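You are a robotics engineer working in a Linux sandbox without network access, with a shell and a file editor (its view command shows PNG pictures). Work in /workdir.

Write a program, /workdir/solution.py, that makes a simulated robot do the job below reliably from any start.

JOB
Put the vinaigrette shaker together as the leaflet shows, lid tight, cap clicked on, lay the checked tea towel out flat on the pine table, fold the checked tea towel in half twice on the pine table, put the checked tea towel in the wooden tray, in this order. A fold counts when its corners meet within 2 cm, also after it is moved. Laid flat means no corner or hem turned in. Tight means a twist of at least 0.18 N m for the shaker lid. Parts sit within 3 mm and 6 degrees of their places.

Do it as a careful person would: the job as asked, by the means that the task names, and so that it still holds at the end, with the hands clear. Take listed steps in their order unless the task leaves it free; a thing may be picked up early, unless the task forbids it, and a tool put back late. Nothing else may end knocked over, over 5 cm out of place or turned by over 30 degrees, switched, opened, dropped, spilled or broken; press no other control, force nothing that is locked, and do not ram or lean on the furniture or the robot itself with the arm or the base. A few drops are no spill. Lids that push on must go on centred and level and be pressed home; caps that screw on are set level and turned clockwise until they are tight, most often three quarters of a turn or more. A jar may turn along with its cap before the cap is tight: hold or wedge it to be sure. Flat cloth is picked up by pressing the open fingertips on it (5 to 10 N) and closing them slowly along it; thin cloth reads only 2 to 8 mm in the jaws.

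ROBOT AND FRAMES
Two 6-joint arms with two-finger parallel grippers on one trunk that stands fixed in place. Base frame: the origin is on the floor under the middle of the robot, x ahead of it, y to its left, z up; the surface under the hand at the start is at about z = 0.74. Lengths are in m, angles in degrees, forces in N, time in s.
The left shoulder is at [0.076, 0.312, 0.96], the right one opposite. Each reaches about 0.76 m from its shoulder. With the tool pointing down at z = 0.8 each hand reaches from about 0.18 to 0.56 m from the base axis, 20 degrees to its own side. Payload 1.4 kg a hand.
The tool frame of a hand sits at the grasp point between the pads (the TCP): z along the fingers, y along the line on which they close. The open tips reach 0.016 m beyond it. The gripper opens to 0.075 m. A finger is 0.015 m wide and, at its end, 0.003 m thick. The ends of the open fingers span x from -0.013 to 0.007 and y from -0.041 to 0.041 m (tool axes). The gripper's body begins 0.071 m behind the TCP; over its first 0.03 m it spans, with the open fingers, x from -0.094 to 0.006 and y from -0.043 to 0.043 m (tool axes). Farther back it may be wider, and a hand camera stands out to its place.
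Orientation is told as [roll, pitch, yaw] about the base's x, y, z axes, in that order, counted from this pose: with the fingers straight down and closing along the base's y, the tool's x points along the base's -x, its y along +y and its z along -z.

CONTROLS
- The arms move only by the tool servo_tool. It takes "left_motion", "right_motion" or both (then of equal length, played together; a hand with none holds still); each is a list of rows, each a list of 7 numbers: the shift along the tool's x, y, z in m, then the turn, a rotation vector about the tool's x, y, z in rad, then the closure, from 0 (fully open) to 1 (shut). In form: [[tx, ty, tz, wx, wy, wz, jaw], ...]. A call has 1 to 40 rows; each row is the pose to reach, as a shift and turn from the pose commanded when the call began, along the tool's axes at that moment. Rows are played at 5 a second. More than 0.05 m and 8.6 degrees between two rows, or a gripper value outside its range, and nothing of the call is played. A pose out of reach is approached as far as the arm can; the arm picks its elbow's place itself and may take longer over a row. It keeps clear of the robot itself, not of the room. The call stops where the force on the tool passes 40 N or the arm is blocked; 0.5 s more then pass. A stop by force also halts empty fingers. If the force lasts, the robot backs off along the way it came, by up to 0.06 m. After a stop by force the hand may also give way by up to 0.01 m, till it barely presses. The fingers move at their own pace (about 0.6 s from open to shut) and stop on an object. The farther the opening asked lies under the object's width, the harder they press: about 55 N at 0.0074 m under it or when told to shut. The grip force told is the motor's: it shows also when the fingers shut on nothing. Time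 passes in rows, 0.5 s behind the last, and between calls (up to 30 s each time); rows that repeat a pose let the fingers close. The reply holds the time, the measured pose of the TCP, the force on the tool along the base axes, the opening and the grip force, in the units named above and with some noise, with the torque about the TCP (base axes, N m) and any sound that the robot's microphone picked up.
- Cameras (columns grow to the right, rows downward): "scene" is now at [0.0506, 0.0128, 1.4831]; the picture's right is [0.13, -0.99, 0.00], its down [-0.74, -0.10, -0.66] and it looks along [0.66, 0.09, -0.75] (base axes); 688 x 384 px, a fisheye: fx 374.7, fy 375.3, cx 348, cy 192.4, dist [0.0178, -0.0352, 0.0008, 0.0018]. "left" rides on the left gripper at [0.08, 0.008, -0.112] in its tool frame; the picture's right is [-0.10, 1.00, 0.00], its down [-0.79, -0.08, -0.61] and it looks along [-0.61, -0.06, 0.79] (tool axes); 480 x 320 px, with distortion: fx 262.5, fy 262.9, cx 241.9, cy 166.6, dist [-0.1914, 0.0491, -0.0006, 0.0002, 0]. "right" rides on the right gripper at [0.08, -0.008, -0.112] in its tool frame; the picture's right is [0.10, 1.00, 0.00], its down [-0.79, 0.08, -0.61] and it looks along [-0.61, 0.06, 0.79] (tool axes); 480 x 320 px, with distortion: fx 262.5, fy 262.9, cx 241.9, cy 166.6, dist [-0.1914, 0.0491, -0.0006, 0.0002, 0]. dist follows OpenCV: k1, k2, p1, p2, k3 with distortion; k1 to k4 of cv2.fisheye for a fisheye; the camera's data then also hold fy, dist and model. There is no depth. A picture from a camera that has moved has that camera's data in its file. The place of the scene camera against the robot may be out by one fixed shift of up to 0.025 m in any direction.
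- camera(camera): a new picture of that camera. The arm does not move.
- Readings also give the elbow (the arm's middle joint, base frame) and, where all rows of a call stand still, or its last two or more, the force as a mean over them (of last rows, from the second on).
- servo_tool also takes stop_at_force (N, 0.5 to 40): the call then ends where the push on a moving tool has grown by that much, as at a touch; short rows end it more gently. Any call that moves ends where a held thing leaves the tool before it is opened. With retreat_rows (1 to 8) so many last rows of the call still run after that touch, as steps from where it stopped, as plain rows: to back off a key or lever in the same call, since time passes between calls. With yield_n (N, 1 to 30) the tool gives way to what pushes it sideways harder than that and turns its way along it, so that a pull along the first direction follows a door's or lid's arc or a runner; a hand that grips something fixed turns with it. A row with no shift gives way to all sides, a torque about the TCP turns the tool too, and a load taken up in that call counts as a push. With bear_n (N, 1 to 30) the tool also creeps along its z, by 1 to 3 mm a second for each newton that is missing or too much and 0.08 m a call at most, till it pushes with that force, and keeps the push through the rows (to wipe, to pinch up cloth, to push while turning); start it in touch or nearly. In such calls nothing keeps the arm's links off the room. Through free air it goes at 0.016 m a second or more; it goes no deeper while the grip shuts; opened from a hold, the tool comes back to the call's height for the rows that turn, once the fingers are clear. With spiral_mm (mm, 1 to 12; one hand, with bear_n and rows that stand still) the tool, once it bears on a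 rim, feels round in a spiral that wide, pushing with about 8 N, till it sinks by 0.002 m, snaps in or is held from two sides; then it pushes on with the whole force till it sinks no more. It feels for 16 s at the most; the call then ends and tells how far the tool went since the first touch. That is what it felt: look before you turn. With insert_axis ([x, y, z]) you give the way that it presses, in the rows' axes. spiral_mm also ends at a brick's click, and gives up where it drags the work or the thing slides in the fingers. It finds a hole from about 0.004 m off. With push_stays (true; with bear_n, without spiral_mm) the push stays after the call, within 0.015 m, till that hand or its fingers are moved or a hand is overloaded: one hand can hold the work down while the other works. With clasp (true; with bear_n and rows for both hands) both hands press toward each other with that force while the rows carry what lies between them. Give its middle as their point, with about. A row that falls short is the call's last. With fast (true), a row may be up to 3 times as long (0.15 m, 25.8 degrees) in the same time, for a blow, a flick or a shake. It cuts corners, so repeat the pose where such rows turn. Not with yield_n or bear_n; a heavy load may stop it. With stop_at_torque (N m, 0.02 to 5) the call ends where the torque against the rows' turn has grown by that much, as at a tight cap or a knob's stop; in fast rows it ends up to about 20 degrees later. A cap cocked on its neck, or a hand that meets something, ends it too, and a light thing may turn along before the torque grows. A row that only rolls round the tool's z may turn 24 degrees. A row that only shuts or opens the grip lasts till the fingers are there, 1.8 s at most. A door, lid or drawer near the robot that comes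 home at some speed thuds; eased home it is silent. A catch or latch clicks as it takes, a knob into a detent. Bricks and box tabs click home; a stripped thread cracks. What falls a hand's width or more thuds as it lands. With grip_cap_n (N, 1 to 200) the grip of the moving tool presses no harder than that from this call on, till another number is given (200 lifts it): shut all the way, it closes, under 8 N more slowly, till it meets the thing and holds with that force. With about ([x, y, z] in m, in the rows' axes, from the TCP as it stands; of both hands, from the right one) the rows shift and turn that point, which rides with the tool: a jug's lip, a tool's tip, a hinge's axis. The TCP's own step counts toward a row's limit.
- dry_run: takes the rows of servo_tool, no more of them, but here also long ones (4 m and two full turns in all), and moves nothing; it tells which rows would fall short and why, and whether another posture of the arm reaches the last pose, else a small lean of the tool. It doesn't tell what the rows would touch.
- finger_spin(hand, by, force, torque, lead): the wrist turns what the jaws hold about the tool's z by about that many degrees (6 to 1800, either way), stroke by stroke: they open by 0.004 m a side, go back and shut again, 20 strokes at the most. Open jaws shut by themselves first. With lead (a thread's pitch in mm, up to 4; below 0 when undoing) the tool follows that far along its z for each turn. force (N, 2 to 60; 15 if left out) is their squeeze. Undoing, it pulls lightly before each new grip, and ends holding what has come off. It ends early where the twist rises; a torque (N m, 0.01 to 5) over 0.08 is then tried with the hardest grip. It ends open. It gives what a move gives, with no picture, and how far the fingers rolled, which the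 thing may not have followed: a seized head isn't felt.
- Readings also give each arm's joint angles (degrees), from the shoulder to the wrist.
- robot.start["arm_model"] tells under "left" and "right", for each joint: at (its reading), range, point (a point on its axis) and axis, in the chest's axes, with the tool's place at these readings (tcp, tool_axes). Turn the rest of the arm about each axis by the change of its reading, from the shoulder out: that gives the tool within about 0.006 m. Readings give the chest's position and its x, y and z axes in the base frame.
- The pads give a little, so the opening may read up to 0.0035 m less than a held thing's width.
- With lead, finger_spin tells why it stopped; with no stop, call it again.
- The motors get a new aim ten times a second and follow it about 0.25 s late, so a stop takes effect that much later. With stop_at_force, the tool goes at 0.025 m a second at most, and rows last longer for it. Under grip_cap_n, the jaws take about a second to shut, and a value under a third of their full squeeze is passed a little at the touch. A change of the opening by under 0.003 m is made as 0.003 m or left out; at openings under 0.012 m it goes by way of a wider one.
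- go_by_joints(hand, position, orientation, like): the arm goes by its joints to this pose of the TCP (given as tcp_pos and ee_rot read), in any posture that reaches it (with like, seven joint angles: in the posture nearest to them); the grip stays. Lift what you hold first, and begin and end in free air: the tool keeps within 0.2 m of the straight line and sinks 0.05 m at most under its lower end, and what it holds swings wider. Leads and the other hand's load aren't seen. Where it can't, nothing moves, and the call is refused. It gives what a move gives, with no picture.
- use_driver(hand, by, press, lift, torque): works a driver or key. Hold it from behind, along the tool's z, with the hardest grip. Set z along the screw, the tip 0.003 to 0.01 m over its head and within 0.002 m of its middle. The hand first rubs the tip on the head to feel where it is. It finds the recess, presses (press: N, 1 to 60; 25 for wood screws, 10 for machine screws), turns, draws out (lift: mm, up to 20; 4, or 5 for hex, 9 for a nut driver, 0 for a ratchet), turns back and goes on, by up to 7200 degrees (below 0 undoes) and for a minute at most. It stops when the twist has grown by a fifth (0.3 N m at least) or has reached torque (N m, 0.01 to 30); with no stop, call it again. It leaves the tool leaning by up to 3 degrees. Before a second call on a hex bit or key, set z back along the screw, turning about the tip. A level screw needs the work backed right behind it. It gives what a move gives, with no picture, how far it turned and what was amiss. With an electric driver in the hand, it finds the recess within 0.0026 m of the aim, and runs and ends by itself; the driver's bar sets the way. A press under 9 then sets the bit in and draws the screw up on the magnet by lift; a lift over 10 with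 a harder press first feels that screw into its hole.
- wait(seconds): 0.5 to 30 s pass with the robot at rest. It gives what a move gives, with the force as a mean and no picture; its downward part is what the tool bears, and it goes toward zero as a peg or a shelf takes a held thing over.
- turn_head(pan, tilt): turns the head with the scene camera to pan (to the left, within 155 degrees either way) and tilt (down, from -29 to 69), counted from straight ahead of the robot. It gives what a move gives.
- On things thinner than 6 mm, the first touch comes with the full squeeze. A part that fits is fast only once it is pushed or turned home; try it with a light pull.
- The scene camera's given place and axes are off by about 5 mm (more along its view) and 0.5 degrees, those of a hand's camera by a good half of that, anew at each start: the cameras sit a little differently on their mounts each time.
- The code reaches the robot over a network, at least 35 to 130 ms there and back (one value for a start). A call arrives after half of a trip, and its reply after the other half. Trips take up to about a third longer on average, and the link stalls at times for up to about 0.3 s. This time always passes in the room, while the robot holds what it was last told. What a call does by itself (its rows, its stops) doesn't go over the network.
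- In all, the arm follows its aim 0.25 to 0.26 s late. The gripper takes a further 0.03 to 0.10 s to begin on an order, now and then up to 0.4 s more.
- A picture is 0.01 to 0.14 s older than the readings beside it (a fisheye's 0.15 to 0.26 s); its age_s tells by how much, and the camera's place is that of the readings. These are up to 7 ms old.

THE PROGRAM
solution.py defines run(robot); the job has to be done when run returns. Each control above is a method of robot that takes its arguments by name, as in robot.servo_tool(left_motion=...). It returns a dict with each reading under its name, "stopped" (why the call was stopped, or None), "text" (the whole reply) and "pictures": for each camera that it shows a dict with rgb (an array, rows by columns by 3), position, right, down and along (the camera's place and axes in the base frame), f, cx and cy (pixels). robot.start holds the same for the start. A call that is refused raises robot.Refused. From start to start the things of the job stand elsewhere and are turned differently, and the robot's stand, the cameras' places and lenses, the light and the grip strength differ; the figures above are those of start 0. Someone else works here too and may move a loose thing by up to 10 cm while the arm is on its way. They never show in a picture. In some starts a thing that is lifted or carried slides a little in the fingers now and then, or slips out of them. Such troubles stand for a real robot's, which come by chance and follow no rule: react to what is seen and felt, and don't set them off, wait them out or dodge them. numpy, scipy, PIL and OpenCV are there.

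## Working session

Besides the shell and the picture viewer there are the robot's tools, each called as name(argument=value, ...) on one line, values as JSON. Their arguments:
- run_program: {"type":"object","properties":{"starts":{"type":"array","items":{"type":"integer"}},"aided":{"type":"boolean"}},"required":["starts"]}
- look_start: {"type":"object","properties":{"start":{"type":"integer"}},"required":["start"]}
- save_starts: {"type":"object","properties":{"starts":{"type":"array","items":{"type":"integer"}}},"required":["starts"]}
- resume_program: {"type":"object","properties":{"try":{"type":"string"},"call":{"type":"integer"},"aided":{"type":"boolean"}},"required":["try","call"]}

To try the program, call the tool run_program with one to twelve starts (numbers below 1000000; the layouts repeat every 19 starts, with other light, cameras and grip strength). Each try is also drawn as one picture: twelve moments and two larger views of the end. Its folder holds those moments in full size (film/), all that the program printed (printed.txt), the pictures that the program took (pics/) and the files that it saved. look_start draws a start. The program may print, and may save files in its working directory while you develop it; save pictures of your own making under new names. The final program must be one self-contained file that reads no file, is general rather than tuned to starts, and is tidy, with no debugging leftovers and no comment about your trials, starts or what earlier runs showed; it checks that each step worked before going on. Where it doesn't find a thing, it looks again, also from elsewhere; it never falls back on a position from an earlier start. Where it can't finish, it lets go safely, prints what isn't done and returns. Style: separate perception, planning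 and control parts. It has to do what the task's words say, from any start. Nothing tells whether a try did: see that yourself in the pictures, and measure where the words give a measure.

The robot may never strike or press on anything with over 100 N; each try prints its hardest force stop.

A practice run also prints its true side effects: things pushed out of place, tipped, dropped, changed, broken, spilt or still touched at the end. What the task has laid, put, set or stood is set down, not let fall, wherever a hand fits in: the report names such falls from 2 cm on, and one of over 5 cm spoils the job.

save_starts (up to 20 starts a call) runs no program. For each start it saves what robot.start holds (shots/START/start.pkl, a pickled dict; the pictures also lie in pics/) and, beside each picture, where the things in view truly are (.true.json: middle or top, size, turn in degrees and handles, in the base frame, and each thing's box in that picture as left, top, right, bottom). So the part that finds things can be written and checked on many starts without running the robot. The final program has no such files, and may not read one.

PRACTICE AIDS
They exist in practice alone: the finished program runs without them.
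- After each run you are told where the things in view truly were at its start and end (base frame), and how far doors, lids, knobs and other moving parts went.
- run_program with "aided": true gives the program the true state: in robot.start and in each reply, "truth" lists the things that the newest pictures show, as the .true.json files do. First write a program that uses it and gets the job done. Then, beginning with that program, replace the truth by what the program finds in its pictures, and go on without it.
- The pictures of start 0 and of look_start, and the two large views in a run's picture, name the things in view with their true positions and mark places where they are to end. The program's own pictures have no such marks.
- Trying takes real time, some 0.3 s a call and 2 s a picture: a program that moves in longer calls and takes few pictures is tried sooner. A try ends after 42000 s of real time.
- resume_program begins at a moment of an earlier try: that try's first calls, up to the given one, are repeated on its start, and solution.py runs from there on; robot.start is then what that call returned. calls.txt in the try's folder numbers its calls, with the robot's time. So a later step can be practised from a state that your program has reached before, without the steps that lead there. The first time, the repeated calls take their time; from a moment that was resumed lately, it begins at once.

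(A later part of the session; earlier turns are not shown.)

```bash
cd /workdir/dev; python3 - <<'E'
import re
p='src/32_cloth_planning.py'; s=open(p).read()
s=s.replace("""        pose = arm.chain.true_pose(postures[arm], arm.errors)
        body = pose.to_base(BODY_CORNERS)
""","""        pose = arm.chain.true_pose(postures[arm], arm.errors)
        body, wrist = pose.to_base(BODY_CORNERS), pose.to_base(Chain.WRIST) - arm.chain.base
""")
s=s.replace("""                      (pose.R[:, 2] - station.fingers) / 0.4,
""","""                      (pose.R[:, 2] - station.fingers) / 0.4, max(0.06 - wrist @ heading(postures[arm][0]), 0) / 0.004,
""")
open(p,'w').write(s)
p='src/10_geometry.py'; s=open(p).read()
s=s.replace("""    STIFFNESS =""","""    WRIST = np.array([-0.044, 0, -0.1663])
    STIFFNESS =""")
s=s.replace("wrist = pose.p - pose.R @ vec(0.044, 0, 0.1663) - self.base","wrist = pose.to_base(self.WRIST) - self.base")
open(p,'w').write(s)
p='src/60_towel.py'; s=open(p).read()
s=s.replace("""    def abreast(self, stations, span, trailing, **options):""","""    def abreast(self, stations, span, trailing, lean=0, **options):""")
s=s.replace("""        self.carry({arm: [replace(station, yaw=np.clip(station.yaw, -95, 95), lean=UPRIGHT) for station in way]
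                    for arm, way in ways.items()}, **options)""","""        self.carry({arm: [Station(np.maximum(station.point, (0.195, -1, 0)), np.clip(station.yaw, -95, 95), vec(lean, 0, 0))
                          for station in way] for arm, way in ways.items()}, **options)""")
s=s.replace("self.abreast(way[1:], span, -45, pace=0.016)","self.abreast(way[1:], span, -45, 25, pace=0.016)")
open(p,'w').write(s)
E
grep -n "def awkwardness" -A22 src/30_planning.py; cat > fk2.py <<'E'
import sys
sys.argv=sys.argv
s=open('fk.py').read().replace("(('far',lambda:(grab(job,corners(job,1,0.05),True),job.lay_out(0.45))),('far2',lambda:(grab(job,corners(job,1),True),job.free_hands())),('near',lambda:(grab(job,corners(job,-1),False),job.draw_back(0.45))))","(('far',lambda:(grab(job,corners(job,1,0.02),True),print('  grabbed'),job.lay_out(0.45))),)")
exec(s)
E
time python3 fk2.py | uniq -w 22
```

```text
176:def awkwardness(arm, pose, room, gap, rise=0.04):
177-    """The cost of a pose that is come at from above; infinite where it can't be used."""
178-    poses = (pose, pose.raised(rise))
179-    margin = min(arm.margin(each) for each in poses)
180-    clearance = min(room.clearance(each, gap) for each in poses) if margin > 3 else 0
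181-    if clearance < 0.005:
182-        return math.inf
183-    q = arm.joints_for(pose)
184-    spare = body_gap(arm, q)
185-    if spare < -0.004:
186-        return math.inf
187-    return 3 * max(1 - margin / 15, 0) + 4 * max(1 - clearance / 0.02, 0) + 6 * max(1 - spare / 0.03, 0) + abs(q[5]) / 120
188-
189-
190-def best(options):
191-    """The choice of the cheapest (cost, choice), or None if none can be used."""
192-    cost, choice = min(options, key=lambda option: option[0], default=(math.inf, None))
193-    return choice if cost < math.inf else None
194-
195-
196-def spun(pose, angle):
197-    return Pose(pose.p, pose.R @ rotation(UP * angle))
198-
LAYOUT 0 [ 0.407 -0.085] -2 0.598 [-0.35  0.16]
  grab [(43, 16, 18), (-47, 8, 18)]
  grabbed
   far 178 6.0 ['0.294 [(32, 32, 43, 0), (40, 40, -47, 0)]', '0.322 [(33, 33, 43, 0), (37, 37, -46, 0)]', '0.282 [(31, 26, 43, 0), (36, 26, -47, 0)]']
LAYOUT 2 [0.407 0.01 ] -6 0.615 [-0.23  0.21]
  grab [(39, 16, 18), (-51, 0, 18)]
  grabbed
   far 174 6.7 ['0.299 [(37, 37, 39, 0), (39, 39, -51, 0)]', '0.328 [(40, 39, 38, 0), (38, 37, -51, 0)]', '0.286 [(39, 27, 39, 0), (35, 26, -51, 0)]']
LAYOUT 6 [ 0.407 -0.015] -6 0.615 [-0.27  0.18]
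  grab [(39, 16, 18), (-51, 16, 18)]
  grabbed
   far 177 6.4 ['0.297 [(36, 36, 39, 0), (39, 39, -50, 0)]', '0.333 [(39, 39, 39, 0), (39, 39, -50, 0)]', '0.285 [(38, 27, 39, 0), (37, 26, -51, 0)]']
LAYOUT 10 [ 0.407 -0.025] 0 0.613 [-0.29  0.16]
  grab [(45, 8, 18), (-45, 24, 18)]
  grabbed
   far 173 6.4 ['0.298 [(38, 38, 45, 0), (40, 40, -45, 0)]', '0.336 [(39, 39, 45, 0), (37, 37, -44, 0)]', '0.285 [(38, 26, 45, 0), (37, 27, -45, 0)]']
LAYOUT 5 [ 0.407 -0.045] -4 0.615 [-0.3  0.2]
  grab [(41, 16, 18), (-49, 8, 18)]
  grabbed
   far 177 6.1 ['0.297 [(35, 35, 41, 0), (39, 39, -48, 0)]', '0.335 [(39, 39, 41, 0), (37, 37, -48, 0)]', '0.284 [(37, 27, 41, 0), (37, 26, -49, 0)]']
LAYOUT 7 [ 0.407 -0.035] -6 0.612 [-0.28  0.17]
  grab [(39, 24, 18), (-51, 0, 18)]
  grabbed
   far 177 6.5 ['0.297 [(35, 35, 39, 0), (38, 38, -50, 0)]', '0.332 [(40, 40, 39, 0), (38, 38, -50, 0)]', '0.284 [(37, 27, 39, 0), (37, 26, -51, 0)]']
LAYOUT 16 [ 0.407 -0.135] -2 0.589 [-0.4   0.06]
  grab [(43, 32, 18), (-47, 8, 18)]
  grabbed
   far 182 7.0 ['0.288 [(28, 28, 43, 0), (43, 43, -47, 0)]', '0.294 [(28, 28, 43, 0), (41, 41, -47, 0)]', '0.256 [(27, 27, 43, 0), (41, 27, -47, 0)]']
LAYOUT 4 [ 0.407 -0.08 ] 0 0.585 [-0.35  0.16]
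  grab [(45, 16, 18), (-45, 8, 18)]
  grabbed
   far 175 6.1 ['0.295 [(33, 33, 45, 0), (41, 41, -45, 0)]', '0.324 [(33, 33, 45, 0), (37, 37, -44, 0)]', '0.283 [(31, 26, 45, 0), (36, 27, -45, 0)]']
LAYOUT 3 [ 0.407 -0.085] 0 0.609 [-0.35  0.17]
  grab [(45, 16, 18), (-45, 8, 18)]
  grabbed
   far 176 6.0 ['0.295 [(32, 32, 45, 0), (41, 41, -45, 0)]', '0.322 [(32, 32, 45, 0), (37, 37, -44, 0)]', '0.283 [(30, 26, 45, 0), (37, 27, -45, 0)]']
LAYOUT 1 [ 0.407 -0.05 ] -6 0.615 [-0.3   0.17]
  grab [(39, 16, 18), (-51, 0, 18)]
  grabbed
   far 179 6.2 ['0.297 [(34, 34, 39, 0), (38, 38, -49, 0)]', '0.331 [(38, 38, 39, 0), (38, 37, -50, 0)]', '0.284 [(35, 27, 39, 0), (36, 26, -51, 0)]']
LAYOUT 9 [0.407 0.015] -2 0.615 [-0.25  0.24]
  grab [(43, 8, 18), (-47, 8, 18)]
  grabbed
   far 172 6.1 ['0.299 [(40, 40, 43, 0), (38, 38, -47, 0)]', '0.33 [(37, 37, 42, 0), (38, 38, -47, 0)]', '0.287 [(37, 26, 43, 0), (36, 27, -47, 0)]']
real	1m12.471s
user	1m12.576s
sys	0m0.076s
```

```bash
cd /workdir/dev; python3 build.py y1.py; wc -l ../solution.py
```

```text
2947 ../solution.py
```

run_program(starts=[76,77,78,79,80,81,82,83,85,88,90,92], aided=true)

```text
start 76: the program ran to its end; ended at 835 s after 398 calls; force stops 0; side effects: none; picture: runs/103_start76/film.png
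truly, at the start (base frame, m): vinaigrette shaker middle [0.379, 0.209, 0.807], turned 16.0 degrees; strainer insert middle [0.478, 0.251, 0.754], turned 120.0 degrees; shaker lid middle [0.338, 0.304, 0.766], turned -9.0 degrees; spout cap middle [0.278, 0.161, 0.753], turned -159.0 degrees; checked tea towel middle [0.366, -0.056, 0.764], its own corners [[0.399, -0.111, 0.741], [0.241, -0.029, 0.741], [0.31, -0.112, 0.751], [0.552, -0.01, 0.741]], 16% lying open; pine table top [0.535, -0.1, 0.74], turned -90.0 degrees; linen tray top [0.347, -0.467, 0.745], turned -91.0 degrees; prep board middle [0.356, 0.25, 0.743], turned -92.0 degrees
truly, at the end (base frame, m): vinaigrette shaker middle [0.381, 0.452, 0.8], turned 79.0 degrees; shaker lid middle [0.381, 0.452, 0.862], turned -39.0 degrees; spout cap middle [0.381, 0.452, 0.878], turned -40.0 degrees; checked tea towel middle [0.227, -0.274, 0.759], its own corners [[0.312, -0.284, 0.746], [0.174, -0.119, 0.75], [0.219, -0.12, 0.741], [0.302, -0.318, 0.746]], 20% lying open; pine table top [0.535, -0.1, 0.74], turned -90.0 degrees; linen tray top [0.347, -0.467, 0.745], turned -91.0 degrees; wooden tray middle [0.347, -0.467, 0.755], turned -91.0 degrees; prep board middle [0.356, 0.25, 0.743], turned -92.0 degrees
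[355] flat? 103 103 [361, 482] [354, 472] 24 2 [241, -73, 740] sides [479, 352, 465, 278] diag [570, 563] open 0.93 top 0.76
While laying the towel out: stopped in row 3 (left hand): the held thing left the tool; the commanded pose is now the measured one.
While laying the towel out: the right hand has no hold on the towel.
[398]              ~~~~~^^^^^^^^^^^^^^^^^^^^^^^^^^^^^^^^^^^^^
  File "solution.py", line 2943, in towel
    S=job.spread(rounds); mark('flat',job); folds(other(job,Folder),S); stow(other(job,Stower))
  File "solution.py", line 2699, in spread
    raise Trouble("the towel does not come to lie flat")
<run_path>.Trouble: the towel does not come to lie flat

real 1349 calls 398

start 77: the program ran to its end; ended at 942 s after 422 calls; force stops 0; side effects: none; picture: runs/103_start77/film.png
truly, at the start (base frame, m): vinaigrette shaker middle [0.393, 0.081, 0.8], turned 98.0 degrees; strainer insert middle [0.446, 0.343, 0.754], turned -79.0 degrees; shaker lid middle [0.354, 0.296, 0.766], turned 171.0 degrees; spout cap middle [0.211, 0.14, 0.748], turned 157.0 degrees; checked tea towel middle [0.355, -0.118, 0.766], its own corners [[0.364, -0.182, 0.741], [0.237, -0.065, 0.741], [0.257, -0.157, 0.745], [0.544, -0.13, 0.741]], 17% lying open; pine table top [0.535, -0.1, 0.74], turned -90.0 degrees; linen tray top [0.325, -0.437, 0.745], turned -100.0 degrees; prep board middle [0.402, 0.265, 0.743], turned -97.0 degrees; wooden tray middle [0.325, -0.437, 0.755], turned -100.0 degrees
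truly, at the end (base frame, m): vinaigrette shaker middle [0.377, 0.455, 0.8], turned 170.0 degrees; shaker lid middle [0.377, 0.455, 0.862], turned 142.0 degrees; spout cap middle [0.177, 0.077, 0.748], turned 157.0 degrees; checked tea towel middle [0.374, -0.078, 0.745], its own corners [[0.587, 0.124, 0.748], [0.401, -0.287, 0.768], [0.24, -0.291, 0.741], [0.328, 0.174, 0.754]], 69% lying open; pine table top [0.535, -0.1, 0.74], turned -90.0 degrees; linen tray top [0.325, -0.437, 0.745], turned -100.0 degrees; wooden tray middle [0.325, -0.437, 0.755], turned -100.0 degrees; prep board middle [0.403, 0.265, 0.743], turned -97.0 degrees
[208] TROUBLE click the cap on the cap is no longer where it was
[234] TROUBLE click the cap on there is no way to take the cap
[245] TROUBLE click the cap on there is no way to take the cap
While laying the towel out: no corner of the towel shows.
[389] flat? 107 103 [365, 498] [350, 467] 30 -2 [237, -68, 740] sides [463, 275, 476, 338] diag [558, 561] open 0.9 top 0.765
While laying the towel out: the towel has not come open.
[422]              ~~~~~^^^^^^^^^^^^^^^^^^^^^^^^^^^^^^^^^^^^^
  File "solution.py", line 2943, in towel
    S=job.spread(rounds); mark('flat',job); folds(other(job,Folder),S); stow(other(job,Stower))
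  File "solution.py", line 2699, in spread
    raise Trouble("the towel does not come to lie flat")
<run_path>.Trouble: the towel does not come to lie flat

real 1630 calls 422

start 78: the program ran to its end; ended at 1191 s after 531 calls; force stops 0; side effects: none; picture: runs/103_start78/film.png
truly, at the start (base frame, m): vinaigrette shaker middle [0.562, 0.237, 0.768], turned 83.0 degrees; strainer insert middle [0.364, 0.342, 0.754], turned 13.0 degrees; shaker lid middle [0.264, 0.346, 0.766], turned -23.0 degrees; spout cap middle [0.333, 0.216, 0.755], turned -74.0 degrees; checked tea towel middle [0.435, -0.066, 0.766], its own corners [[0.465, -0.124, 0.741], [0.314, -0.036, 0.741], [0.35, -0.122, 0.741], [0.614, -0.011, 0.741]], 16% lying open; pine table top [0.535, -0.05, 0.74], turned -90.0 degrees; linen tray top [0.325, -0.364, 0.745], turned -98.0 degrees; prep board middle [0.36, 0.299, 0.743], turned -93.0 degrees; wooden tray middle [0.325, -0.364, 0.755], turned -98.0 degrees
truly, at the end (base frame, m): vinaigrette shaker middle [0.339, 0.508, 0.8], turned 173.0 degrees; shaker lid middle [0.339, 0.508, 0.862], turned -118.0 degrees; spout cap middle [0.339, 0.508, 0.878], turned -24.0 degrees; checked tea towel middle [0.427, -0.005, 0.743], its own corners [[0.255, -0.236, 0.742], [0.261, 0.24, 0.75], [0.605, 0.238, 0.754], [0.593, -0.234, 0.741]], 93% lying open; pine table top [0.535, -0.05, 0.74], turned -90.0 degrees; linen tray top [0.325, -0.364, 0.745], turned -98.0 degrees; wooden tray middle [0.325, -0.364, 0.755], turned -98.0 degrees; prep board middle [0.358, 0.298, 0.743], turned -93.0 degrees
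[101] TROUBLE put the strainer in the strainer is no longer where it was
[414] flat? 114 114 [366, 504] [352, 488] 25 -5 [244, 44, 740] sides [487, 339, 486, 355] diag [604, 591] open 0.97 top 0.756
[473] flat? 114 114 [367, 504] [351, 488] 15 -5 [240, 35, 740] sides [496, 344, 485, 350] diag [604, 598] open 0.97 top 0.754
[531] flat? 112 108 [365, 503] [347, 482] 27 0 [247, -4, 740] sides [476, 344, 472, 338] diag [589, 579] open 0.93 top 0.762
[531]              ~~~~~^^^^^^^^^^^^^^^^^^^^^^^^^^^^^^^^^^^^^
  File "solution.py", line 2943, in towel
    S=job.spread(rounds); mark('flat',job); folds(other(job,Folder),S); stow(other(job,Stower))
  File "solution.py", line 2699, in spread
    raise Trouble("the towel does not come to lie flat")
<run_path>.Trouble: the towel does not come to lie flat

real 2002 calls 531

start 79: the program ran to its end; ended at 779 s after 343 calls; force stops 0; side effects: none; picture: runs/103_start79/film.png
truly, at the start (base frame, m): vinaigrette shaker middle [0.383, 0.075, 0.8], turned 28.0 degrees; strainer insert middle [0.372, 0.317, 0.754], turned -95.0 degrees; shaker lid middle [0.294, 0.274, 0.766], turned 91.0 degrees; spout cap middle [0.286, 0.131, 0.748], turned -99.0 degrees; checked tea towel middle [0.397, -0.12, 0.766], its own corners [[0.423, -0.182, 0.741], [0.279, -0.088, 0.741], [0.319, -0.183, 0.746], [0.595, -0.111, 0.741]], 15% lying open; pine table top [0.535, -0.1, 0.74], turned -90.0 degrees; linen tray top [0.35, -0.468, 0.745], turned -90.0 degrees; prep board middle [0.355, 0.25, 0.743], turned -90.0 degrees; wooden tray middle [0.35, -0.468, 0.755], turned -90.0 degrees
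truly, at the end (base frame, m): vinaigrette shaker middle [0.378, 0.452, 0.8], turned 116.0 degrees; shaker lid middle [0.378, 0.452, 0.862], turned 113.0 degrees; spout cap middle [0.378, 0.452, 0.878], turned -9.0 degrees; checked tea towel middle [0.379, -0.311, 0.764], its own corners [[0.393, -0.307, 0.741], [0.375, -0.299, 0.741], [0.419, -0.411, 0.746], [0.339, -0.302, 0.742]], 16% lying open; pine table top [0.535, -0.1, 0.74], turned -90.0 degrees; linen tray top [0.35, -0.468, 0.745], turned -90.0 degrees; wooden tray middle [0.35, -0.468, 0.755], turned -90.0 degrees; prep board middle [0.355, 0.25, 0.743], turned -90.0 degrees
While laying the towel out: the left hand has no hold on the towel.
While laying the towel out: no corner of the towel shows.
While laying the towel out: a corner of the towel is out of reach.
[343]              ~~~~~^^^^^^^^^^^^^^^^^^^^^^^^^^^^^^^^^^^^^
  File "solution.py", line 2943, in towel
    S=job.spread(rounds); mark('flat',job); folds(other(job,Folder),S); stow(other(job,Stower))
  File "solution.py", line 2699, in spread
    raise Trouble("the towel does not come to lie flat")
<run_path>.Trouble: the towel does not come to lie flat

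real 1172 calls 343

start 80: the program ran to its end; ended at 1063 s after 467 calls; force stops 0; side effects: none; picture: runs/103_start80/film.png
truly, at the start (base frame, m): vinaigrette shaker middle [0.57, 0.222, 0.767], turned 89.0 degrees; strainer insert middle [0.386, 0.317, 0.754], turned -179.0 degrees; shaker lid middle [0.357, 0.236, 0.766], turned 172.0 degrees; spout cap middle [0.298, 0.166, 0.755], turned 30.0 degrees; checked tea towel middle [0.369, -0.174, 0.766], its own corners [[0.394, -0.236, 0.741], [0.241, -0.13, 0.741], [0.279, -0.227, 0.749], [0.556, -0.156, 0.741]], 17% lying open; pine table top [0.535, -0.1, 0.74], turned -90.0 degrees; linen tray top [0.345, -0.468, 0.745], turned -90.0 degrees; prep board middle [0.355, 0.25, 0.743], turned -90.0 degrees; wooden tray middle [0.345, -0.468, 0.755], turned -90.0 degrees
truly, at the end (base frame, m): vinaigrette shaker middle [0.384, 0.455, 0.8], turned -176.0 degrees; shaker lid middle [0.384, 0.455, 0.862], turned 162.0 degrees; spout cap middle [0.384, 0.455, 0.878], turned 115.0 degrees; checked tea towel middle [0.453, -0.089, 0.749], its own corners [[0.404, -0.217, 0.744], [0.499, 0.153, 0.755], [0.343, 0.052, 0.741], [0.496, -0.27, 0.76]], 42% lying open; pine table top [0.535, -0.1, 0.74], turned -90.0 degrees; linen tray top [0.345, -0.468, 0.745], turned -90.0 degrees; wooden tray middle [0.345, -0.468, 0.755], turned -90.0 degrees; prep board middle [0.355, 0.25, 0.743], turned -90.0 degrees
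[93] TROUBLE put the strainer in the strainer is no longer where it was
While laying the towel out: no corner of the towel shows.
While laying the towel out: the towel has not come open.
While laying the towel out: no corner of the towel shows.
[467]              ~~~~~^^^^^^^^^^^^^^^^^^^^^^^^^^^^^^^^^^^^^
  File "solution.py", line 2943, in towel
    S=job.spread(rounds); mark('flat',job); folds(other(job,Folder),S); stow(other(job,Stower))
  File "solution.py", line 2699, in spread
    raise Trouble("the towel does not come to lie flat")
<run_path>.Trouble: the towel does not come to lie flat

real 1787 calls 467

start 81: the program ran to its end; ended at 898 s after 413 calls; force stops 0; side effects: none; picture: runs/103_start81/film.png
truly, at the start (base frame, m): vinaigrette shaker middle [0.567, 0.199, 0.767], turned 81.0 degrees; strainer insert middle [0.406, 0.342, 0.754], turned -126.0 degrees; shaker lid middle [0.308, 0.396, 0.764], turned -136.0 degrees; spout cap middle [0.326, 0.236, 0.755], turned -21.0 degrees; checked tea towel middle [0.373, -0.029, 0.764], its own corners [[0.402, -0.084, 0.741], [0.246, 0.004, 0.741], [0.295, -0.092, 0.743], [0.57, -0.007, 0.741]], 16% lying open; pine table top [0.535, -0.05, 0.74], turned -90.0 degrees; linen tray top [0.336, -0.437, 0.745], turned -99.0 degrees; prep board middle [0.36, 0.296, 0.743], turned -94.0 degrees
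truly, at the end (base frame, m): vinaigrette shaker middle [0.335, 0.504, 0.8], turned 27.0 degrees; shaker lid middle [0.335, 0.504, 0.862], turned 176.0 degrees; spout cap middle [0.335, 0.504, 0.878], turned 29.0 degrees; checked tea towel middle [0.309, -0.067, 0.749], its own corners [[0.295, 0.224, 0.753], [0.302, -0.231, 0.742], [0.295, -0.312, 0.741], [0.516, 0.091, 0.755]], 51% lying open; pine table top [0.535, -0.05, 0.74], turned -90.0 degrees; linen tray top [0.336, -0.438, 0.745], turned -98.0 degrees; wooden tray middle [0.336, -0.438, 0.755], turned -98.0 degrees; prep board middle [0.36, 0.296, 0.743], turned -94.0 degrees
[123] TROUBLE put the lid on the lid is no longer where it was
While laying the towel out: the towel is not where it was.
While laying the towel out: a corner of the towel is out of reach.
While laying the towel out: the towel has not come open.
[413]              ~~~~~^^^^^^^^^^^^^^^^^^^^^^^^^^^^^^^^^^^^^
  File "solution.py", line 2943, in towel
    S=job.spread(rounds); mark('flat',job); folds(other(job,Folder),S); stow(other(job,Stower))
  File "solution.py", line 2699, in spread
    raise Trouble("the towel does not come to lie flat")
<run_path>.Trouble: the towel does not come to lie flat

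real 1487 calls 413

start 82: the program ran to its end; ended at 1047 s after 472 calls; force stops 0; side effects: none; picture: runs/103_start82/film.png
truly, at the start (base frame, m): vinaigrette shaker middle [0.508, 0.12, 0.767], turned 39.0 degrees; strainer insert middle [0.455, 0.32, 0.754], turned -33.0 degrees; shaker lid middle [0.29, 0.324, 0.766], turned -97.0 degrees; spout cap middle [0.221, 0.067, 0.748], turned 73.0 degrees; checked tea towel middle [0.35, -0.117, 0.767], its own corners [[0.371, -0.176, 0.741], [0.233, -0.066, 0.741], [0.272, -0.164, 0.75], [0.537, -0.089, 0.741]], 16% lying open; pine table top [0.535, -0.1, 0.74], turned -90.0 degrees; linen tray top [0.353, -0.488, 0.745], turned -108.0 degrees; prep board middle [0.346, 0.282, 0.743], turned -97.0 degrees; wooden tray middle [0.353, -0.488, 0.755], turned -108.0 degrees
truly, at the end (base frame, m): vinaigrette shaker middle [0.386, 0.454, 0.8], turned 159.0 degrees; shaker lid middle [0.386, 0.454, 0.862], turned -168.0 degrees; spout cap middle [0.386, 0.454, 0.878], turned -43.0 degrees; checked tea towel middle [0.387, -0.07, 0.746], its own corners [[0.232, -0.306, 0.758], [0.288, 0.177, 0.741], [0.491, 0.105, 0.741], [0.454, -0.306, 0.752]], 66% lying open; pine table top [0.535, -0.1, 0.74], turned -90.0 degrees; linen tray top [0.353, -0.488, 0.745], turned -108.0 degrees; wooden tray middle [0.353, -0.488, 0.755], turned -108.0 degrees; prep board middle [0.346, 0.282, 0.743], turned -97.0 degrees
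While laying the towel out: the left hand has no hold on the towel.
[358] flat? 84 67 [272, 503] [259, 478] 12 3 [242, -48, 740] sides [456, 254, 483, 251] diag [535, 531] open 0.7 top 0.775
[418] flat? 103 102 [361, 495] [352, 473] 38 -2 [215, -51, 740] sides [493, 339, 440, 321] diag [574, 567] open 0.92 top 0.77
While laying the towel out: the right hand has no hold on the towel.
[472]              ~~~~~^^^^^^^^^^^^^^^^^^^^^^^^^^^^^^^^^^^^^
  File "solution.py", line 2943, in towel
    S=job.spread(rounds); mark('flat',job); folds(other(job,Folder),S); stow(other(job,Stower))
  File "solution.py", line 2699, in spread
    raise Trouble("the towel does not come to lie flat")
<run_path>.Trouble: the towel does not come to lie flat

real 1861 calls 472

start 83: the program ran to its end; ended at 867 s after 388 calls; force stops 0; side effects: none; picture: runs/103_start83/film.png
truly, at the start (base frame, m): vinaigrette shaker middle [0.412, 0.199, 0.807], turned 68.0 degrees; strainer insert middle [0.397, 0.331, 0.754], turned -109.0 degrees; shaker lid middle [0.308, 0.271, 0.766], turned 86.0 degrees; spout cap middle [0.28, 0.192, 0.753], turned -58.0 degrees; checked tea towel middle [0.34, -0.112, 0.767], its own corners [[0.363, -0.171, 0.741], [0.219, -0.064, 0.741], [0.258, -0.162, 0.745], [0.501, -0.062, 0.741]], 16% lying open; pine table top [0.535, -0.1, 0.74], turned -90.0 degrees; linen tray top [0.331, -0.417, 0.745], turned -102.0 degrees; prep board middle [0.312, 0.282, 0.743], turned -100.0 degrees; wooden tray middle [0.331, -0.417, 0.755], turned -102.0 degrees
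truly, at the end (base frame, m): vinaigrette shaker middle [0.379, 0.451, 0.8], turned 129.0 degrees; shaker lid middle [0.379, 0.451, 0.862], turned 85.0 degrees; spout cap middle [0.379, 0.451, 0.878], turned 56.0 degrees; checked tea towel middle [0.444, 0.001, 0.753], its own corners [[0.512, 0.121, 0.757], [0.373, -0.068, 0.741], [0.468, -0.18, 0.772], [0.342, 0.102, 0.742]], 24% lying open; pine table top [0.535, -0.1, 0.74], turned -90.0 degrees; linen tray top [0.331, -0.417, 0.745], turned -102.0 degrees; wooden tray middle [0.331, -0.417, 0.755], turned -102.0 degrees; prep board middle [0.303, 0.277, 0.743], turned -101.0 degrees
While laying the towel out: the towel has not come open.
While laying the towel out: the towel has not come open.
While laying the towel out: no corner of the towel shows.
[388]              ~~~~~^^^^^^^^^^^^^^^^^^^^^^^^^^^^^^^^^^^^^
  File "solution.py", line 2943, in towel
    S=job.spread(rounds); mark('flat',job); folds(other(job,Folder),S); stow(other(job,Stower))
  File "solution.py", line 2699, in spread
    raise Trouble("the towel does not come to lie flat")
<run_path>.Trouble: the towel does not come to lie flat

real 1593 calls 388

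start 85: the program ran to its end; ended at 960 s after 442 calls; force stops 0; side effects: none; picture: runs/103_start85/film.png
truly, at the start (base frame, m): vinaigrette shaker middle [0.513, 0.185, 0.8], turned -138.0 degrees; strainer insert middle [0.443, 0.354, 0.754], turned 168.0 degrees; shaker lid middle [0.257, 0.418, 0.765], turned -116.0 degrees; spout cap middle [0.306, 0.14, 0.748], turned -28.0 degrees; checked tea towel middle [0.383, -0.037, 0.763], its own corners [[0.408, -0.098, 0.741], [0.269, 0.015, 0.741], [0.307, -0.087, 0.75], [0.577, -0.024, 0.741]], 17% lying open; pine table top [0.535, 0.0, 0.74], turned -90.0 degrees; linen tray top [0.328, -0.369, 0.745], turned -92.0 degrees; prep board middle [0.355, 0.338, 0.743], turned -97.0 degrees; wooden tray middle [0.328, -0.369, 0.755], turned -92.0 degrees
truly, at the end (base frame, m): vinaigrette shaker middle [0.308, 0.544, 0.8], turned 20.0 degrees; shaker lid middle [0.308, 0.544, 0.862], turned -175.0 degrees; spout cap middle [0.308, 0.544, 0.878], turned 60.0 degrees; checked tea towel middle [0.398, 0.014, 0.743], its own corners [[0.209, -0.218, 0.762], [0.239, 0.256, 0.741], [0.588, 0.254, 0.75], [0.544, -0.234, 0.749]], 91% lying open; pine table top [0.535, 0.0, 0.74], turned -90.0 degrees; linen tray top [0.328, -0.369, 0.745], turned -92.0 degrees; wooden tray middle [0.328, -0.369, 0.755], turned -92.0 degrees; prep board middle [0.355, 0.339, 0.743], turned -97.0 degrees
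[100] TROUBLE put the lid on the lid is no longer where it was
[136] TROUBLE put the lid on the bottle with the strainer is no longer where it was
While laying the towel out: the right hand has no hold on the towel.
[389] flat? 103 99 [361, 503] [345, 482] 80 -1 [222, 28, 740] sides [449, 211, 477, 346] diag [585, 478] open 0.89 top 0.769
[420] flat? 106 104 [365, 503] [351, 482] 28 -3 [221, 31, 740] sides [490, 335, 482, 352] diag [601, 590] open 0.95 top 0.762
While laying the towel out: the left hand has no hold on the towel.
[442] flat? 105 98 [366, 501] [343, 469] 26 -2 [226, 11, 740] sides [475, 349, 490, 336] diag [605, 577] open 0.91 top 0.766
[442]              ~~~~~^^^^^^^^^^^^^^^^^^^^^^^^^^^^^^^^^^^^^
  File "solution.py", line 2943, in towel
    S=job.spread(rounds); mark('flat',job); folds(other(job,Folder),S); stow(other(job,Stower))
  File "solution.py", line 2699, in spread
    raise Trouble("the towel does not come to lie flat")
<run_path>.Trouble: the towel does not come to lie flat

real 1356 calls 442

start 88: the program ran to its end; ended at 1006 s after 440 calls; force stops 0; side effects: none; picture: runs/103_start88/film.png
truly, at the start (base frame, m): vinaigrette shaker middle [0.509, 0.074, 0.767], turned -155.0 degrees; strainer insert middle [0.448, 0.303, 0.754], turned 159.0 degrees; shaker lid middle [0.282, 0.337, 0.766], turned -8.0 degrees; spout cap middle [0.346, 0.157, 0.753], turned 35.0 degrees; checked tea towel middle [0.399, -0.081, 0.766], its own corners [[0.431, -0.139, 0.741], [0.279, -0.05, 0.741], [0.314, -0.144, 0.741], [0.57, -0.023, 0.741]], 16% lying open; pine table top [0.535, -0.1, 0.74], turned -90.0 degrees; linen tray top [0.352, -0.455, 0.745], turned -83.0 degrees; prep board middle [0.36, 0.251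, 0.743], turned -91.0 degrees; wooden tray middle [0.352, -0.455, 0.755], turned -83.0 degrees
truly, at the end (base frame, m): vinaigrette shaker middle [0.388, 0.454, 0.8], turned -134.0 degrees; shaker lid middle [0.388, 0.454, 0.862], turned -103.0 degrees; spout cap middle [0.388, 0.454, 0.878], turned 152.0 degrees; checked tea towel middle [0.422, -0.255, 0.768], its own corners [[0.328, -0.241, 0.75], [0.473, -0.31, 0.741], [0.422, -0.196, 0.741], [0.415, -0.239, 0.765]], 13% lying open; pine table top [0.535, -0.1, 0.74], turned -90.0 degrees; linen tray top [0.352, -0.455, 0.745], turned -83.0 degrees; wooden tray middle [0.352, -0.455, 0.755], turned -83.0 degrees; prep board middle [0.36, 0.251, 0.743], turned -91.0 degrees
[93] TROUBLE put the strainer in the strainer is no longer where it was
While laying the towel out: the arm fell short of its way.
While laying the towel out: no corner of the towel shows.
While laying the towel out: the towel is not where it was.
[440]              ~~~~~^^^^^^^^^^^^^^^^^^^^^^^^^^^^^^^^^^^^^
  File "solution.py", line 2943, in towel
    S=job.spread(rounds); mark('flat',job); folds(other(job,Folder),S); stow(other(job,Stower))
  File "solution.py", line 2699, in spread
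    raise Trouble("the towel does not come to lie flat")
<run_path>.Trouble: the towel does not come to lie flat

real 1626 calls 440

start 90: the program ran to its end; ended at 1008 s after 454 calls; force stops 0; side effects: none; picture: runs/103_start90/film.png
truly, at the start (base frame, m): vinaigrette shaker middle [0.465, 0.147, 0.807], turned 35.0 degrees; strainer insert middle [0.414, 0.263, 0.754], turned -36.0 degrees; shaker lid middle [0.304, 0.223, 0.766], turned -93.0 degrees; spout cap middle [0.31, 0.013, 0.748], turned -18.0 degrees; checked tea towel middle [0.363, -0.129, 0.768], its own corners [[0.392, -0.19, 0.741], [0.242, -0.096, 0.741], [0.293, -0.183, 0.745], [0.542, -0.084, 0.741]], 16% lying open; pine table top [0.535, -0.15, 0.74], turned -90.0 degrees; linen tray top [0.32, -0.508, 0.745], turned -90.0 degrees; prep board middle [0.362, 0.185, 0.743], turned -93.0 degrees; wooden tray middle [0.32, -0.508, 0.755], turned -90.0 degrees
truly, at the end (base frame, m): 
[219] TROUBLE click the cap on the cap is not in the fingers as it should be
[260] TROUBLE click the cap on the cap cannot be made out
[311] TROUBLE click the cap on the cap cannot be made out
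While laying the towel out: the towel has not come open.
While laying the towel out: no corner of the towel shows.
While laying the towel out: a corner of the towel is out of reach.
[454]              ~~~~~^^^^^^^^^^^^^^^^^^^^^^^^^^^^^^^^^^^^^
  File "solution.py", line 2943, in towel
    S=job.spread(rounds); mark('flat',job); folds(other(job,Folder),S); stow(other(job,Stower))
  File "solution.py", line 2699, in spread
    raise Trouble("the towel does not come to lie flat")
<run_path>.Trouble: the towel does not come to lie flat

real 1599 calls 454

start 92: the program ran to its end; ended at 658 s after 305 calls; force stops 0; side effects: none; picture: runs/103_start92/film.png
truly, at the start (base frame, m): vinaigrette shaker middle [0.387, -0.028, 0.8], turned 142.0 degrees; strainer insert middle [0.367, 0.234, 0.754], turned -14.0 degrees; shaker lid middle [0.485, 0.213, 0.764], turned -16.0 degrees; spout cap middle [0.331, 0.096, 0.755], turned 177.0 degrees; checked tea towel middle [0.419, -0.219, 0.763], its own corners [[0.443, -0.276, 0.741], [0.299, -0.169, 0.741], [0.334, -0.27, 0.749], [0.609, -0.188, 0.742]], 17% lying open; pine table top [0.535, -0.2, 0.74], turned -90.0 degrees; linen tray top [0.335, -0.552, 0.745], turned -80.0 degrees; prep board middle [0.353, 0.152, 0.743], turned -91.0 degrees; wooden tray middle [0.335, -0.552, 0.755], turned -80.0 degrees
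truly, at the end (base frame, m): vinaigrette shaker middle [0.272, -0.013, 0.8], turned 26.0 degrees; strainer insert middle [0.272, -0.013, 0.859], turned -54.0 degrees; shaker lid middle [0.485, 0.213, 0.764], turned -16.0 degrees; spout cap middle [0.331, 0.096, 0.755], turned 177.0 degrees; checked tea towel middle [0.457, -0.133, 0.752], its own corners [[0.311, -0.278, 0.749], [0.531, 0.032, 0.742], [0.385, -0.005, 0.745], [0.506, -0.301, 0.741]], 36% lying open; pine table top [0.535, -0.2, 0.74], turned -90.0 degrees; linen tray top [0.335, -0.552, 0.745], turned -80.0 degrees; wooden tray middle [0.335, -0.552, 0.755], turned -80.0 degrees
[131] TROUBLE put the strainer in the strainer does not go home
[170] TROUBLE put the strainer in the strainer cannot be made out
[235] TROUBLE put the strainer in the strainer cannot be made out
While laying the towel out: no corner of the towel shows.
While laying the towel out: the right hand has no hold on the towel.
While laying the towel out: the right hand has no hold on the towel.
[305]              ~~~~~^^^^^^^^^^^^^^^^^^^^^^^^^^^^^^^^^^^^^
  File "solution.py", line 2943, in towel
    S=job.spread(rounds); mark('flat',job); folds(other(job,Folder),S); stow(other(job,Stower))
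  File "solution.py", line 2699, in spread
    raise Trouble("the towel does not come to lie flat")
<run_path>.Trouble: the towel does not come to lie flat

real 709 calls 305
```

```bash
cd /workdir/dev; cat w2.py; python3 w2.py 103 shown 5 0.55
```

```text
"""w2.py PREFIX WORD [cols scale] : scene views taken just before trace lines with WORD"""
from env import *
from v9 import mark
import glob
ims=[]
for d in sorted(glob.glob(f'/workdir/runs/{sys.argv[1]}_*')):
    r=d.split('/')[-1]
    try: L=load_log(r)
    except Exception as e: print(r,e); continue
    for l in L['lines']:
        if l.split(' ')[1:2] and l.split(' ')[1] in sys.argv[2].split(','):
            n=int(l[1:l.index(']')]); vs=[v for v in L['views'] if v.fisheye and v.call<=n]
            im=cv2.resize(mark(vs[-1])[90:370,130:570],(550,350),interpolation=cv2.INTER_CUBIC)
            cv2.putText(im,f"{r[9:]}:{n} {l.split(' ')[1]}",(4,20),0,0.7,(255,255,0),2); ims.append(im)
print(len(ims)); show(ims[:30],int(sys.argv[3]) if len(sys.argv)>3 else 5,float(sys.argv[4]) if len(sys.argv)>4 else 0.65)
17
```

View /workdir/view/a.png

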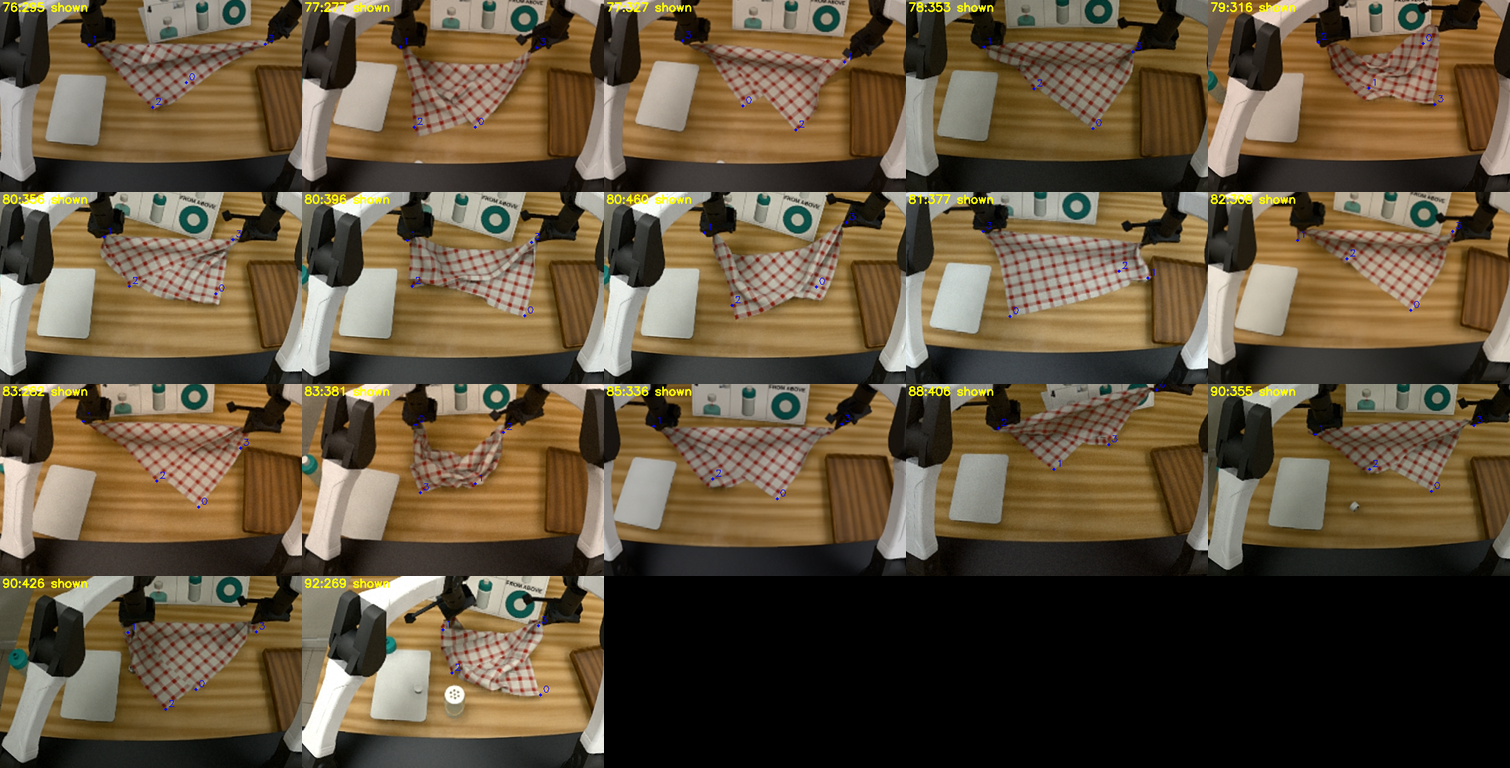

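```bash
cd /workdir/runs; for r in 103_*; do echo == $r; awk '/checkpoint done/{f=1} f' $r/trace.txt | grep -E "stretched|TROUBLE|shown|hem |pinched|   >" | sed 's/open [0-9.]* top.*//' | cut -c1-170 | head -24; done | head -150
```

```text
== 103_start76
[265] pinched [('right', 0.0019, 41, 24, 'holds c3 at [ -3.  -8. -11.]')]
[276] pinched [('left', 0.0019, -94, 7, 'holds c1 at [ 3. 10.  0.]')]
[293] stretched 0.4156 0.6236 0.6154 
[295] shown 25 (109, {2: [5, 2, 1]}, 39)
[308] pinched [('left', 0.0022, -12, 3, 'holds c2 at [-7. -1.  0.]')]
[315] stretched 0.423 0.471 0.4607 
[318] hem 1 330 -2 1 [(180, {}), (180, {0: [-53, 4, 1]})]
[321] hem 1 350 -5 2 [(180, {}), (94, {0: [-26, 26, 1]})]
[327] hem 1 468 1 3 [(81, {1: [-3, -3, 10]}), (180, {0: [-44, 7, 1]})]
[339] pinched [('left', 0.0019, 53, 1, 'holds c1 at [10.  8. 23.]'), ('right', 0.0022, -87, 1, 'holds c0 at [ 0. 10. -5.]')]
[347] stretched 0.4438 0.5078 0.4908 
[355] hem -1 476 4 2 [(80, {2: [6, -5, 1]}), (180, {3: [16, 7, 1]})]
[355] hem 1 488 -1 2 [(83, {1: [1, 4, 4]}), (81, {0: [-27, 14, 1]})]
[366] pinched [('left', 0.0078, 44, 24, 'holds c1 at [14.  9. 31.]'), ('right', 0.0019, -45, 17, 'holds c0 at [-8. 10. -7.]')]
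[372]    > stopped in row 3 (left hand): the held thing left the tool; the commanded pose is now the measured one
[372] TROUBLE stopped in row 3 (left hand): the held thing left the tool; the commanded pose is now the measured one
[393] pinched [('right', 0.0, 2, 3, 'holds c3 at [-27.   2.  -8.]')]
[393] TROUBLE the right hand has no hold on the towel
== 103_start77
[259] pinched [('right', 0.002, 29, 7, 'holds c3 at [21.  4. 11.]')]
[268]    > stopped in row 3 (left hand): the held thing left the tool; the commanded pose is now the measured one
[271] pinched [('left', 0.0031, -81, 16, 'holds c1 at [ 7. -3. -9.]')]
[275] stretched 0.4373 0.4373 0.4241 
[277] shown 10 None
[277] TROUBLE no corner of the towel shows
[295] pinched [('right', 0.0025, 39, 40, 'holds c1 at [  4. -10. -10.]')]
[306]    > stopped in row 2 (left hand): the held thing left the tool; the commanded pose is now the measured one
[309] pinched [('left', 0.0021, -122, 40, 'holds c3 at [14. 15. -3.]')]
[325] stretched 0.3687 0.5607 0.5511 
[327] shown 28 (92, {2: [2, -2, 2]}, 42)
[341] pinched [('right', 0.0022, 5, 1, 'holds c2 at [-17.  -3.   2.]')]
[348] stretched 0.4121 0.4601 0.4505 
[351] hem 1 623 -8 -4 [(180, {}), (180, {})]
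[354] hem 1 469 0 -5 [(180, {0: [9, 54, 1]}), (180, {})]
[360] hem 1 484 -8 -5 [(96, {0: [4, 2, 1]}), (103, {1: [-10, 9, 11]})]
[374] pinched [('left', 0.0022, 43, 18, 'holds c0 at [11. 15. 20.]'), ('right', 0.0018, -65, 1, 'holds c1 at [  4. -15.   6.]')]
[381] stretched 0.4112 0.4592 0.4495 
[389] hem -1 484 1 -2 [(85, {3: [8, -3, 10]}), (180, {2: [17, 5, 1]})]
[389] hem 1 466 -5 -2 [(180, {0: [-6, 0, 22]}), (180, {1: [-14, 4, 18]})]
[403] pinched [('left', 0.0017, -54, 7, 'holds c3 at [ 2. -1.  1.]'), ('right', 0.0024, 46, 25, 'holds c2 at [ 18. -22. -14.]')]
[408] stretched 0.4217 0.4377 0.4276 
[411] hem 1 379 -17 -9 [(180, {0: [13, 39, 10]}), (180, {1: [-39, -21, 28]})]
[414] hem 1 382 -20 -10 [(180, {0: [8, 32, 9]}), (180, {1: [-45, -21, 28]})]
== 103_start78
[318]    > stopped in row 7 (right hand): the held thing left the tool; the commanded pose is now the measured one
[321] pinched [('right', 0.002, 0, 33, 'holds c3 at [ 9. 30. -7.]')]
[336] pinched [('left', 0.0078, -81, 16, 'holds c1 at [ 31.  14. -18.]')]
[351] stretched 0.3678 0.5438 0.531 
[353] shown 29 (131, {0: [-5, -15, 1]}, -38)
[363]    > stopped in row 7 (right hand): the held thing left the tool; the commanded pose is now the measured one
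[366] pinched [('right', 0.002, 13, 8, 'holds c0 at [-10.  -1.  12.]')]
[374] stretched 0.4227 0.4867 0.4762 
[380] hem 1 431 0 -1 [(180, {2: [3, 4, 1]}), (94, {3: [-1, -55, 1]})]
[386] hem 1 485 -1 -1 [(180, {2: [4, 5, 1]}), (95, {3: [4, 0, 1]})]
[399] pinched [('left', 0.0014, 44, 2, 'holds c2 at [ 28.   9. -11.]'), ('right', 0.002, -46, 3, 'holds c3 at [ 6. -4. -2.]')]
[406] stretched 0.4403 0.4883 0.4708 
[414] hem -1 484 -6 -5 [(97, {1: [-1, -2, 13]}), (93, {0: [-1, -4, 8]})]
[414] hem 1 482 -4 -5 [(180, {2: [5, 5, 1]}), (82, {3: [-2, 1, 1]})]
[427] pinched [('left', 0.0021, -49, 1, 'holds c1 at [-8. 14. 16.]'), ('right', 0.0024, 44, 32, 'holds c0 at [-8. -9. 11.]')]
[433] stretched 0.4368 0.4688 0.453 
[436] hem 1 395 -7 -7 [(180, {2: [6, 6, 1]}), (180, {})]
[439] hem 1 369 -9 -10 [(180, {2: [5, 4, 1]}), (180, {})]
[445] hem 1 472 -9 -10 [(104, {2: [2, 9, 2]}), (84, {3: [-3, -2, 2]})]
[459] pinched [('left', 0.0024, 36, 16, 'holds c2 at [29.  6.  8.]'), ('right', 0.0021, -80, 24, 'holds c3 at [ 5. -7. -7.]')]
[465] stretched 0.4398 0.4718 0.4543 
[473] hem -1 492 -5 -5 [(84, {1: [-2, -1, 8]}), (94, {0: [0, -5, 5]})]
[473] hem 1 489 -5 -5 [(82, {2: [-2, 2, 9]}), (83, {3: [6, 5, 1]})]
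[486] pinched [('left', 0.0018, -50, 9, 'holds c1 at [ 2.  3. -2.]'), ('right', 0.0022, 44, 34, 'holds c0 at [-5. -7. 12.]')]
== 103_start79
[265] pinched [('right', 0.0026, 0, 23, 'holds c3 at [17. -2. -2.]')]
[278] pinched [('left', 0.0007, -112, 40, 'holds c1 at [ 3. 13. -6.]')]
[280] TROUBLE the left hand has no hold on the towel
[298] pinched [('right', 0.0019, 0, 10, 'holds c0 at [-70.  -1. -13.]')]
[307]    > stopped in row 7 (left hand): the held thing left the tool; the commanded pose is now the measured one
[310] pinched [('left', 0.0022, -71, 15, 'holds c2 at [-6. 17. 18.]')]
[314] stretched 0.3894 0.3894 0.3789 
[316] shown 5 None
[316] TROUBLE no corner of the towel shows
[333] pinched [('right', 0.002, 0, 16, 'holds c0 at [-63. -59.  15.]')]
[336] TROUBLE a corner of the towel is out of reach
== 103_start80
[328] pinched [('right', 0.0036, -35, 26, 'holds c3 at [  4.  24. -10.]')]
[339]    > stopped in row 2 (left hand): the held thing left the tool; the commanded pose is now the measured one
[342] pinched [('left', 0.0047, -106, 16, 'holds c1 at [ 25. -27. -11.]')]
[354] stretched 0.378 0.506 0.4931 
[356] shown 19 None
[356] TROUBLE no corner of the towel shows
[373] pinched [('right', 0.0026, 0, 25, 'holds c3 at [ -5. -28.  14.]')]
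[387]    > stopped in row 7 (left hand): the held thing left the tool; the commanded pose is now the measured one
[390] pinched [('left', 0.0034, -107, 8, 'holds c1 at [-11.   1.  -1.]')]
[394] stretched 0.4386 0.4386 0.4238 
[396] shown 14 (96, {0: [2, 0, 1]}, -20)
[409] pinched [('right', 0.0023, 27, 2, 'holds c0 at [-3. -2. 12.]')]
[415] stretched 0.4266 0.4586 0.4483 
[427] TROUBLE the towel has not come open
[438] pinched [('right', 0.0016, -26, 9, 'holds c3 at [ 7. -3. 20.]')]
[451]    > stopped in row 3 (left hand): the held thing left the tool; the commanded pose is now the measured one
[454] pinched [('left', 0.0018, -88, 6, 'holds c1 at [ 3. 13. 13.]')]
[458] stretched 0.4529 0.4529 0.4418 
[460] shown 16 None
[460] TROUBLE no corner of the towel shows
== 103_start81
[301] pinched [('right', 0.0016, 0, 33, 'holds c3 at [ 6.  7. -8.]')]
[306] TROUBLE the towel is not where it was
[326] pinched [('right', 0.0032, 0, 1, 'holds c3 at [-61.  56.   9.]')]
[329] TROUBLE a corner of the towel is out of reach
[344]    > stopped in row 4 (right hand): the held thing left the tool; the commanded pose is now the measured one
[347] pinched [('right', 0.007, 4, 4, 'holds c2 at [-17.  79. -35.]')]
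[361] pinched [('left', 0.0022, -83, 17, 'holds c3 at [ 0. 19. -8.]')]
[375] stretched 0.3751 0.5351 0.5233 
[377] shown 54 (88, {0: [0, -2, 1]}, 14)
[391] pinched [('left', 0.0024, -34, 2, 'holds c0 at [-7.  7. -2.]')]
[399] stretched 0.4614 0.5254 0.5163 
[411] TROUBLE the towel has not come open
== 103_start82
[278] pinched [('right', 0.0025, 0, 9, 'holds c3 at [  9.  32. -14.]')]
[289] pinched [('left', 0.0021, -104, 25, 'holds c1 at [ -8. -13. -10.]')]
[306] stretched 0.3413 0.5493 0.5368 
[308] shown 34 (90, {0: [0, 2, 1]}, -40)
[321] pinched [('right', 0.0019, 10, 1, 'holds c0 at [-9. -0.  9.]')]
[329] stretched 0.4101 0.4741 0.4617 
[332] hem 1 391 7 5 [(180, {}), (92, {3: [-4, 2, 1]})]
[335] hem 1 437 3 2 [(180, {2: [-5, 54, 12]}), (102, {3: [0, 2, 1]})]
[341] hem 1 492 3 2 [(90, {2: [-3, 0, 12]}), (97, {3: [0, 3, 1]})]
[353] pinched [('left', 0.0, 44, 2, 'holds c2 at [21. 10.  7.]'), ('right', 0.0, -46, 3, 'holds c3 at [15. 10.  5.]')]
[353] TROUBLE the left hand has no hold on the towel
[358] hem -1 466 2 2 [(101, {1: [-2, -4, 20]}), (104, {0: [14, 6, 33]})]
[358] hem 1 487 4 2 [(180, {2: [-1, -1, 14]}), (88, {3: [-6, 4, 10]})]
[367]    > stopped in row 7 (left hand): the held thing left the tool; the commanded pose is now the measured one
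[371] pinched [('left', 0.0021, -35, 37, 'holds c1 at [-39.  -8. -39.]'), ('right', 0.0032, 47, 26, 'holds c0 at [2. 3. 4.]')]
[376] stretched 0.436 0.452 0.4436 
[388] hem 1 465 -2 -3 [(94, {2: [-25, 10, 1]}), (91, {3: [-5, 3, 9]})]
[403] pinched [('left', 0.0023, 50, 2, 'holds c2 at [6. 7. 3.]'), ('right', 0.0023, -48, 5, 'holds c3 at [ 5. -7.  9.]')]
[410] stretched 0.4081 0.4561 0.4363 
[418] hem -1 497 -3 -2 [(78, {1: [2, -5, 8]}), (101, {0: [-2, -1, 7]})]
[418] hem 1 445 -6 -2 [(180, {2: [-12, -2, 1]}), (180, {3: [-15, 4, 18]})]
[432] pinched [('left', 0.0021, -53, 15, 'holds c1 at [-2.  5.  2.]'), ('right', 0.0025, 51, 31, 'holds c0 at [-9. -9.  4.]')]
[436] stretched 0.449 0.449 0.4402 
[439] hem 1 425 -6 -6 [(180, {2: [-35, -11, 9]}), (180, {3: [-22, -28, 15]})]
== 103_start83
[251]    > stopped in row 7 (right hand): the held thing left the tool; the commanded pose is now the measured one
[254] pinched [('right', 0.0022, 0, 8, 'holds c3 at [  9.  46. -42.]')]
[263]    > stopped in row 2 (left hand): the held thing left the tool; the commanded pose is now the measured one
[266] pinched [('left', 0.0018, -88, 16, 'holds c1 at [ 2. 17. -6.]')]
[280] stretched 0.3943 0.5543 0.5427 
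[282] shown 19 (83, {0: [2, -2, 1]}, -43)
[292]    > stopped in row 5 (right hand): the held thing left the tool; the commanded pose is now the measured one
[295] pinched [('right', 0.002, 6, 3, 'holds c0 at [-9.  2.  0.]')]
[303] stretched 0.4136 0.4776 0.465 
```

```bash
cd /workdir/dev; python3 w2.py 103 flat? 4 0.75
```

```text
10
```

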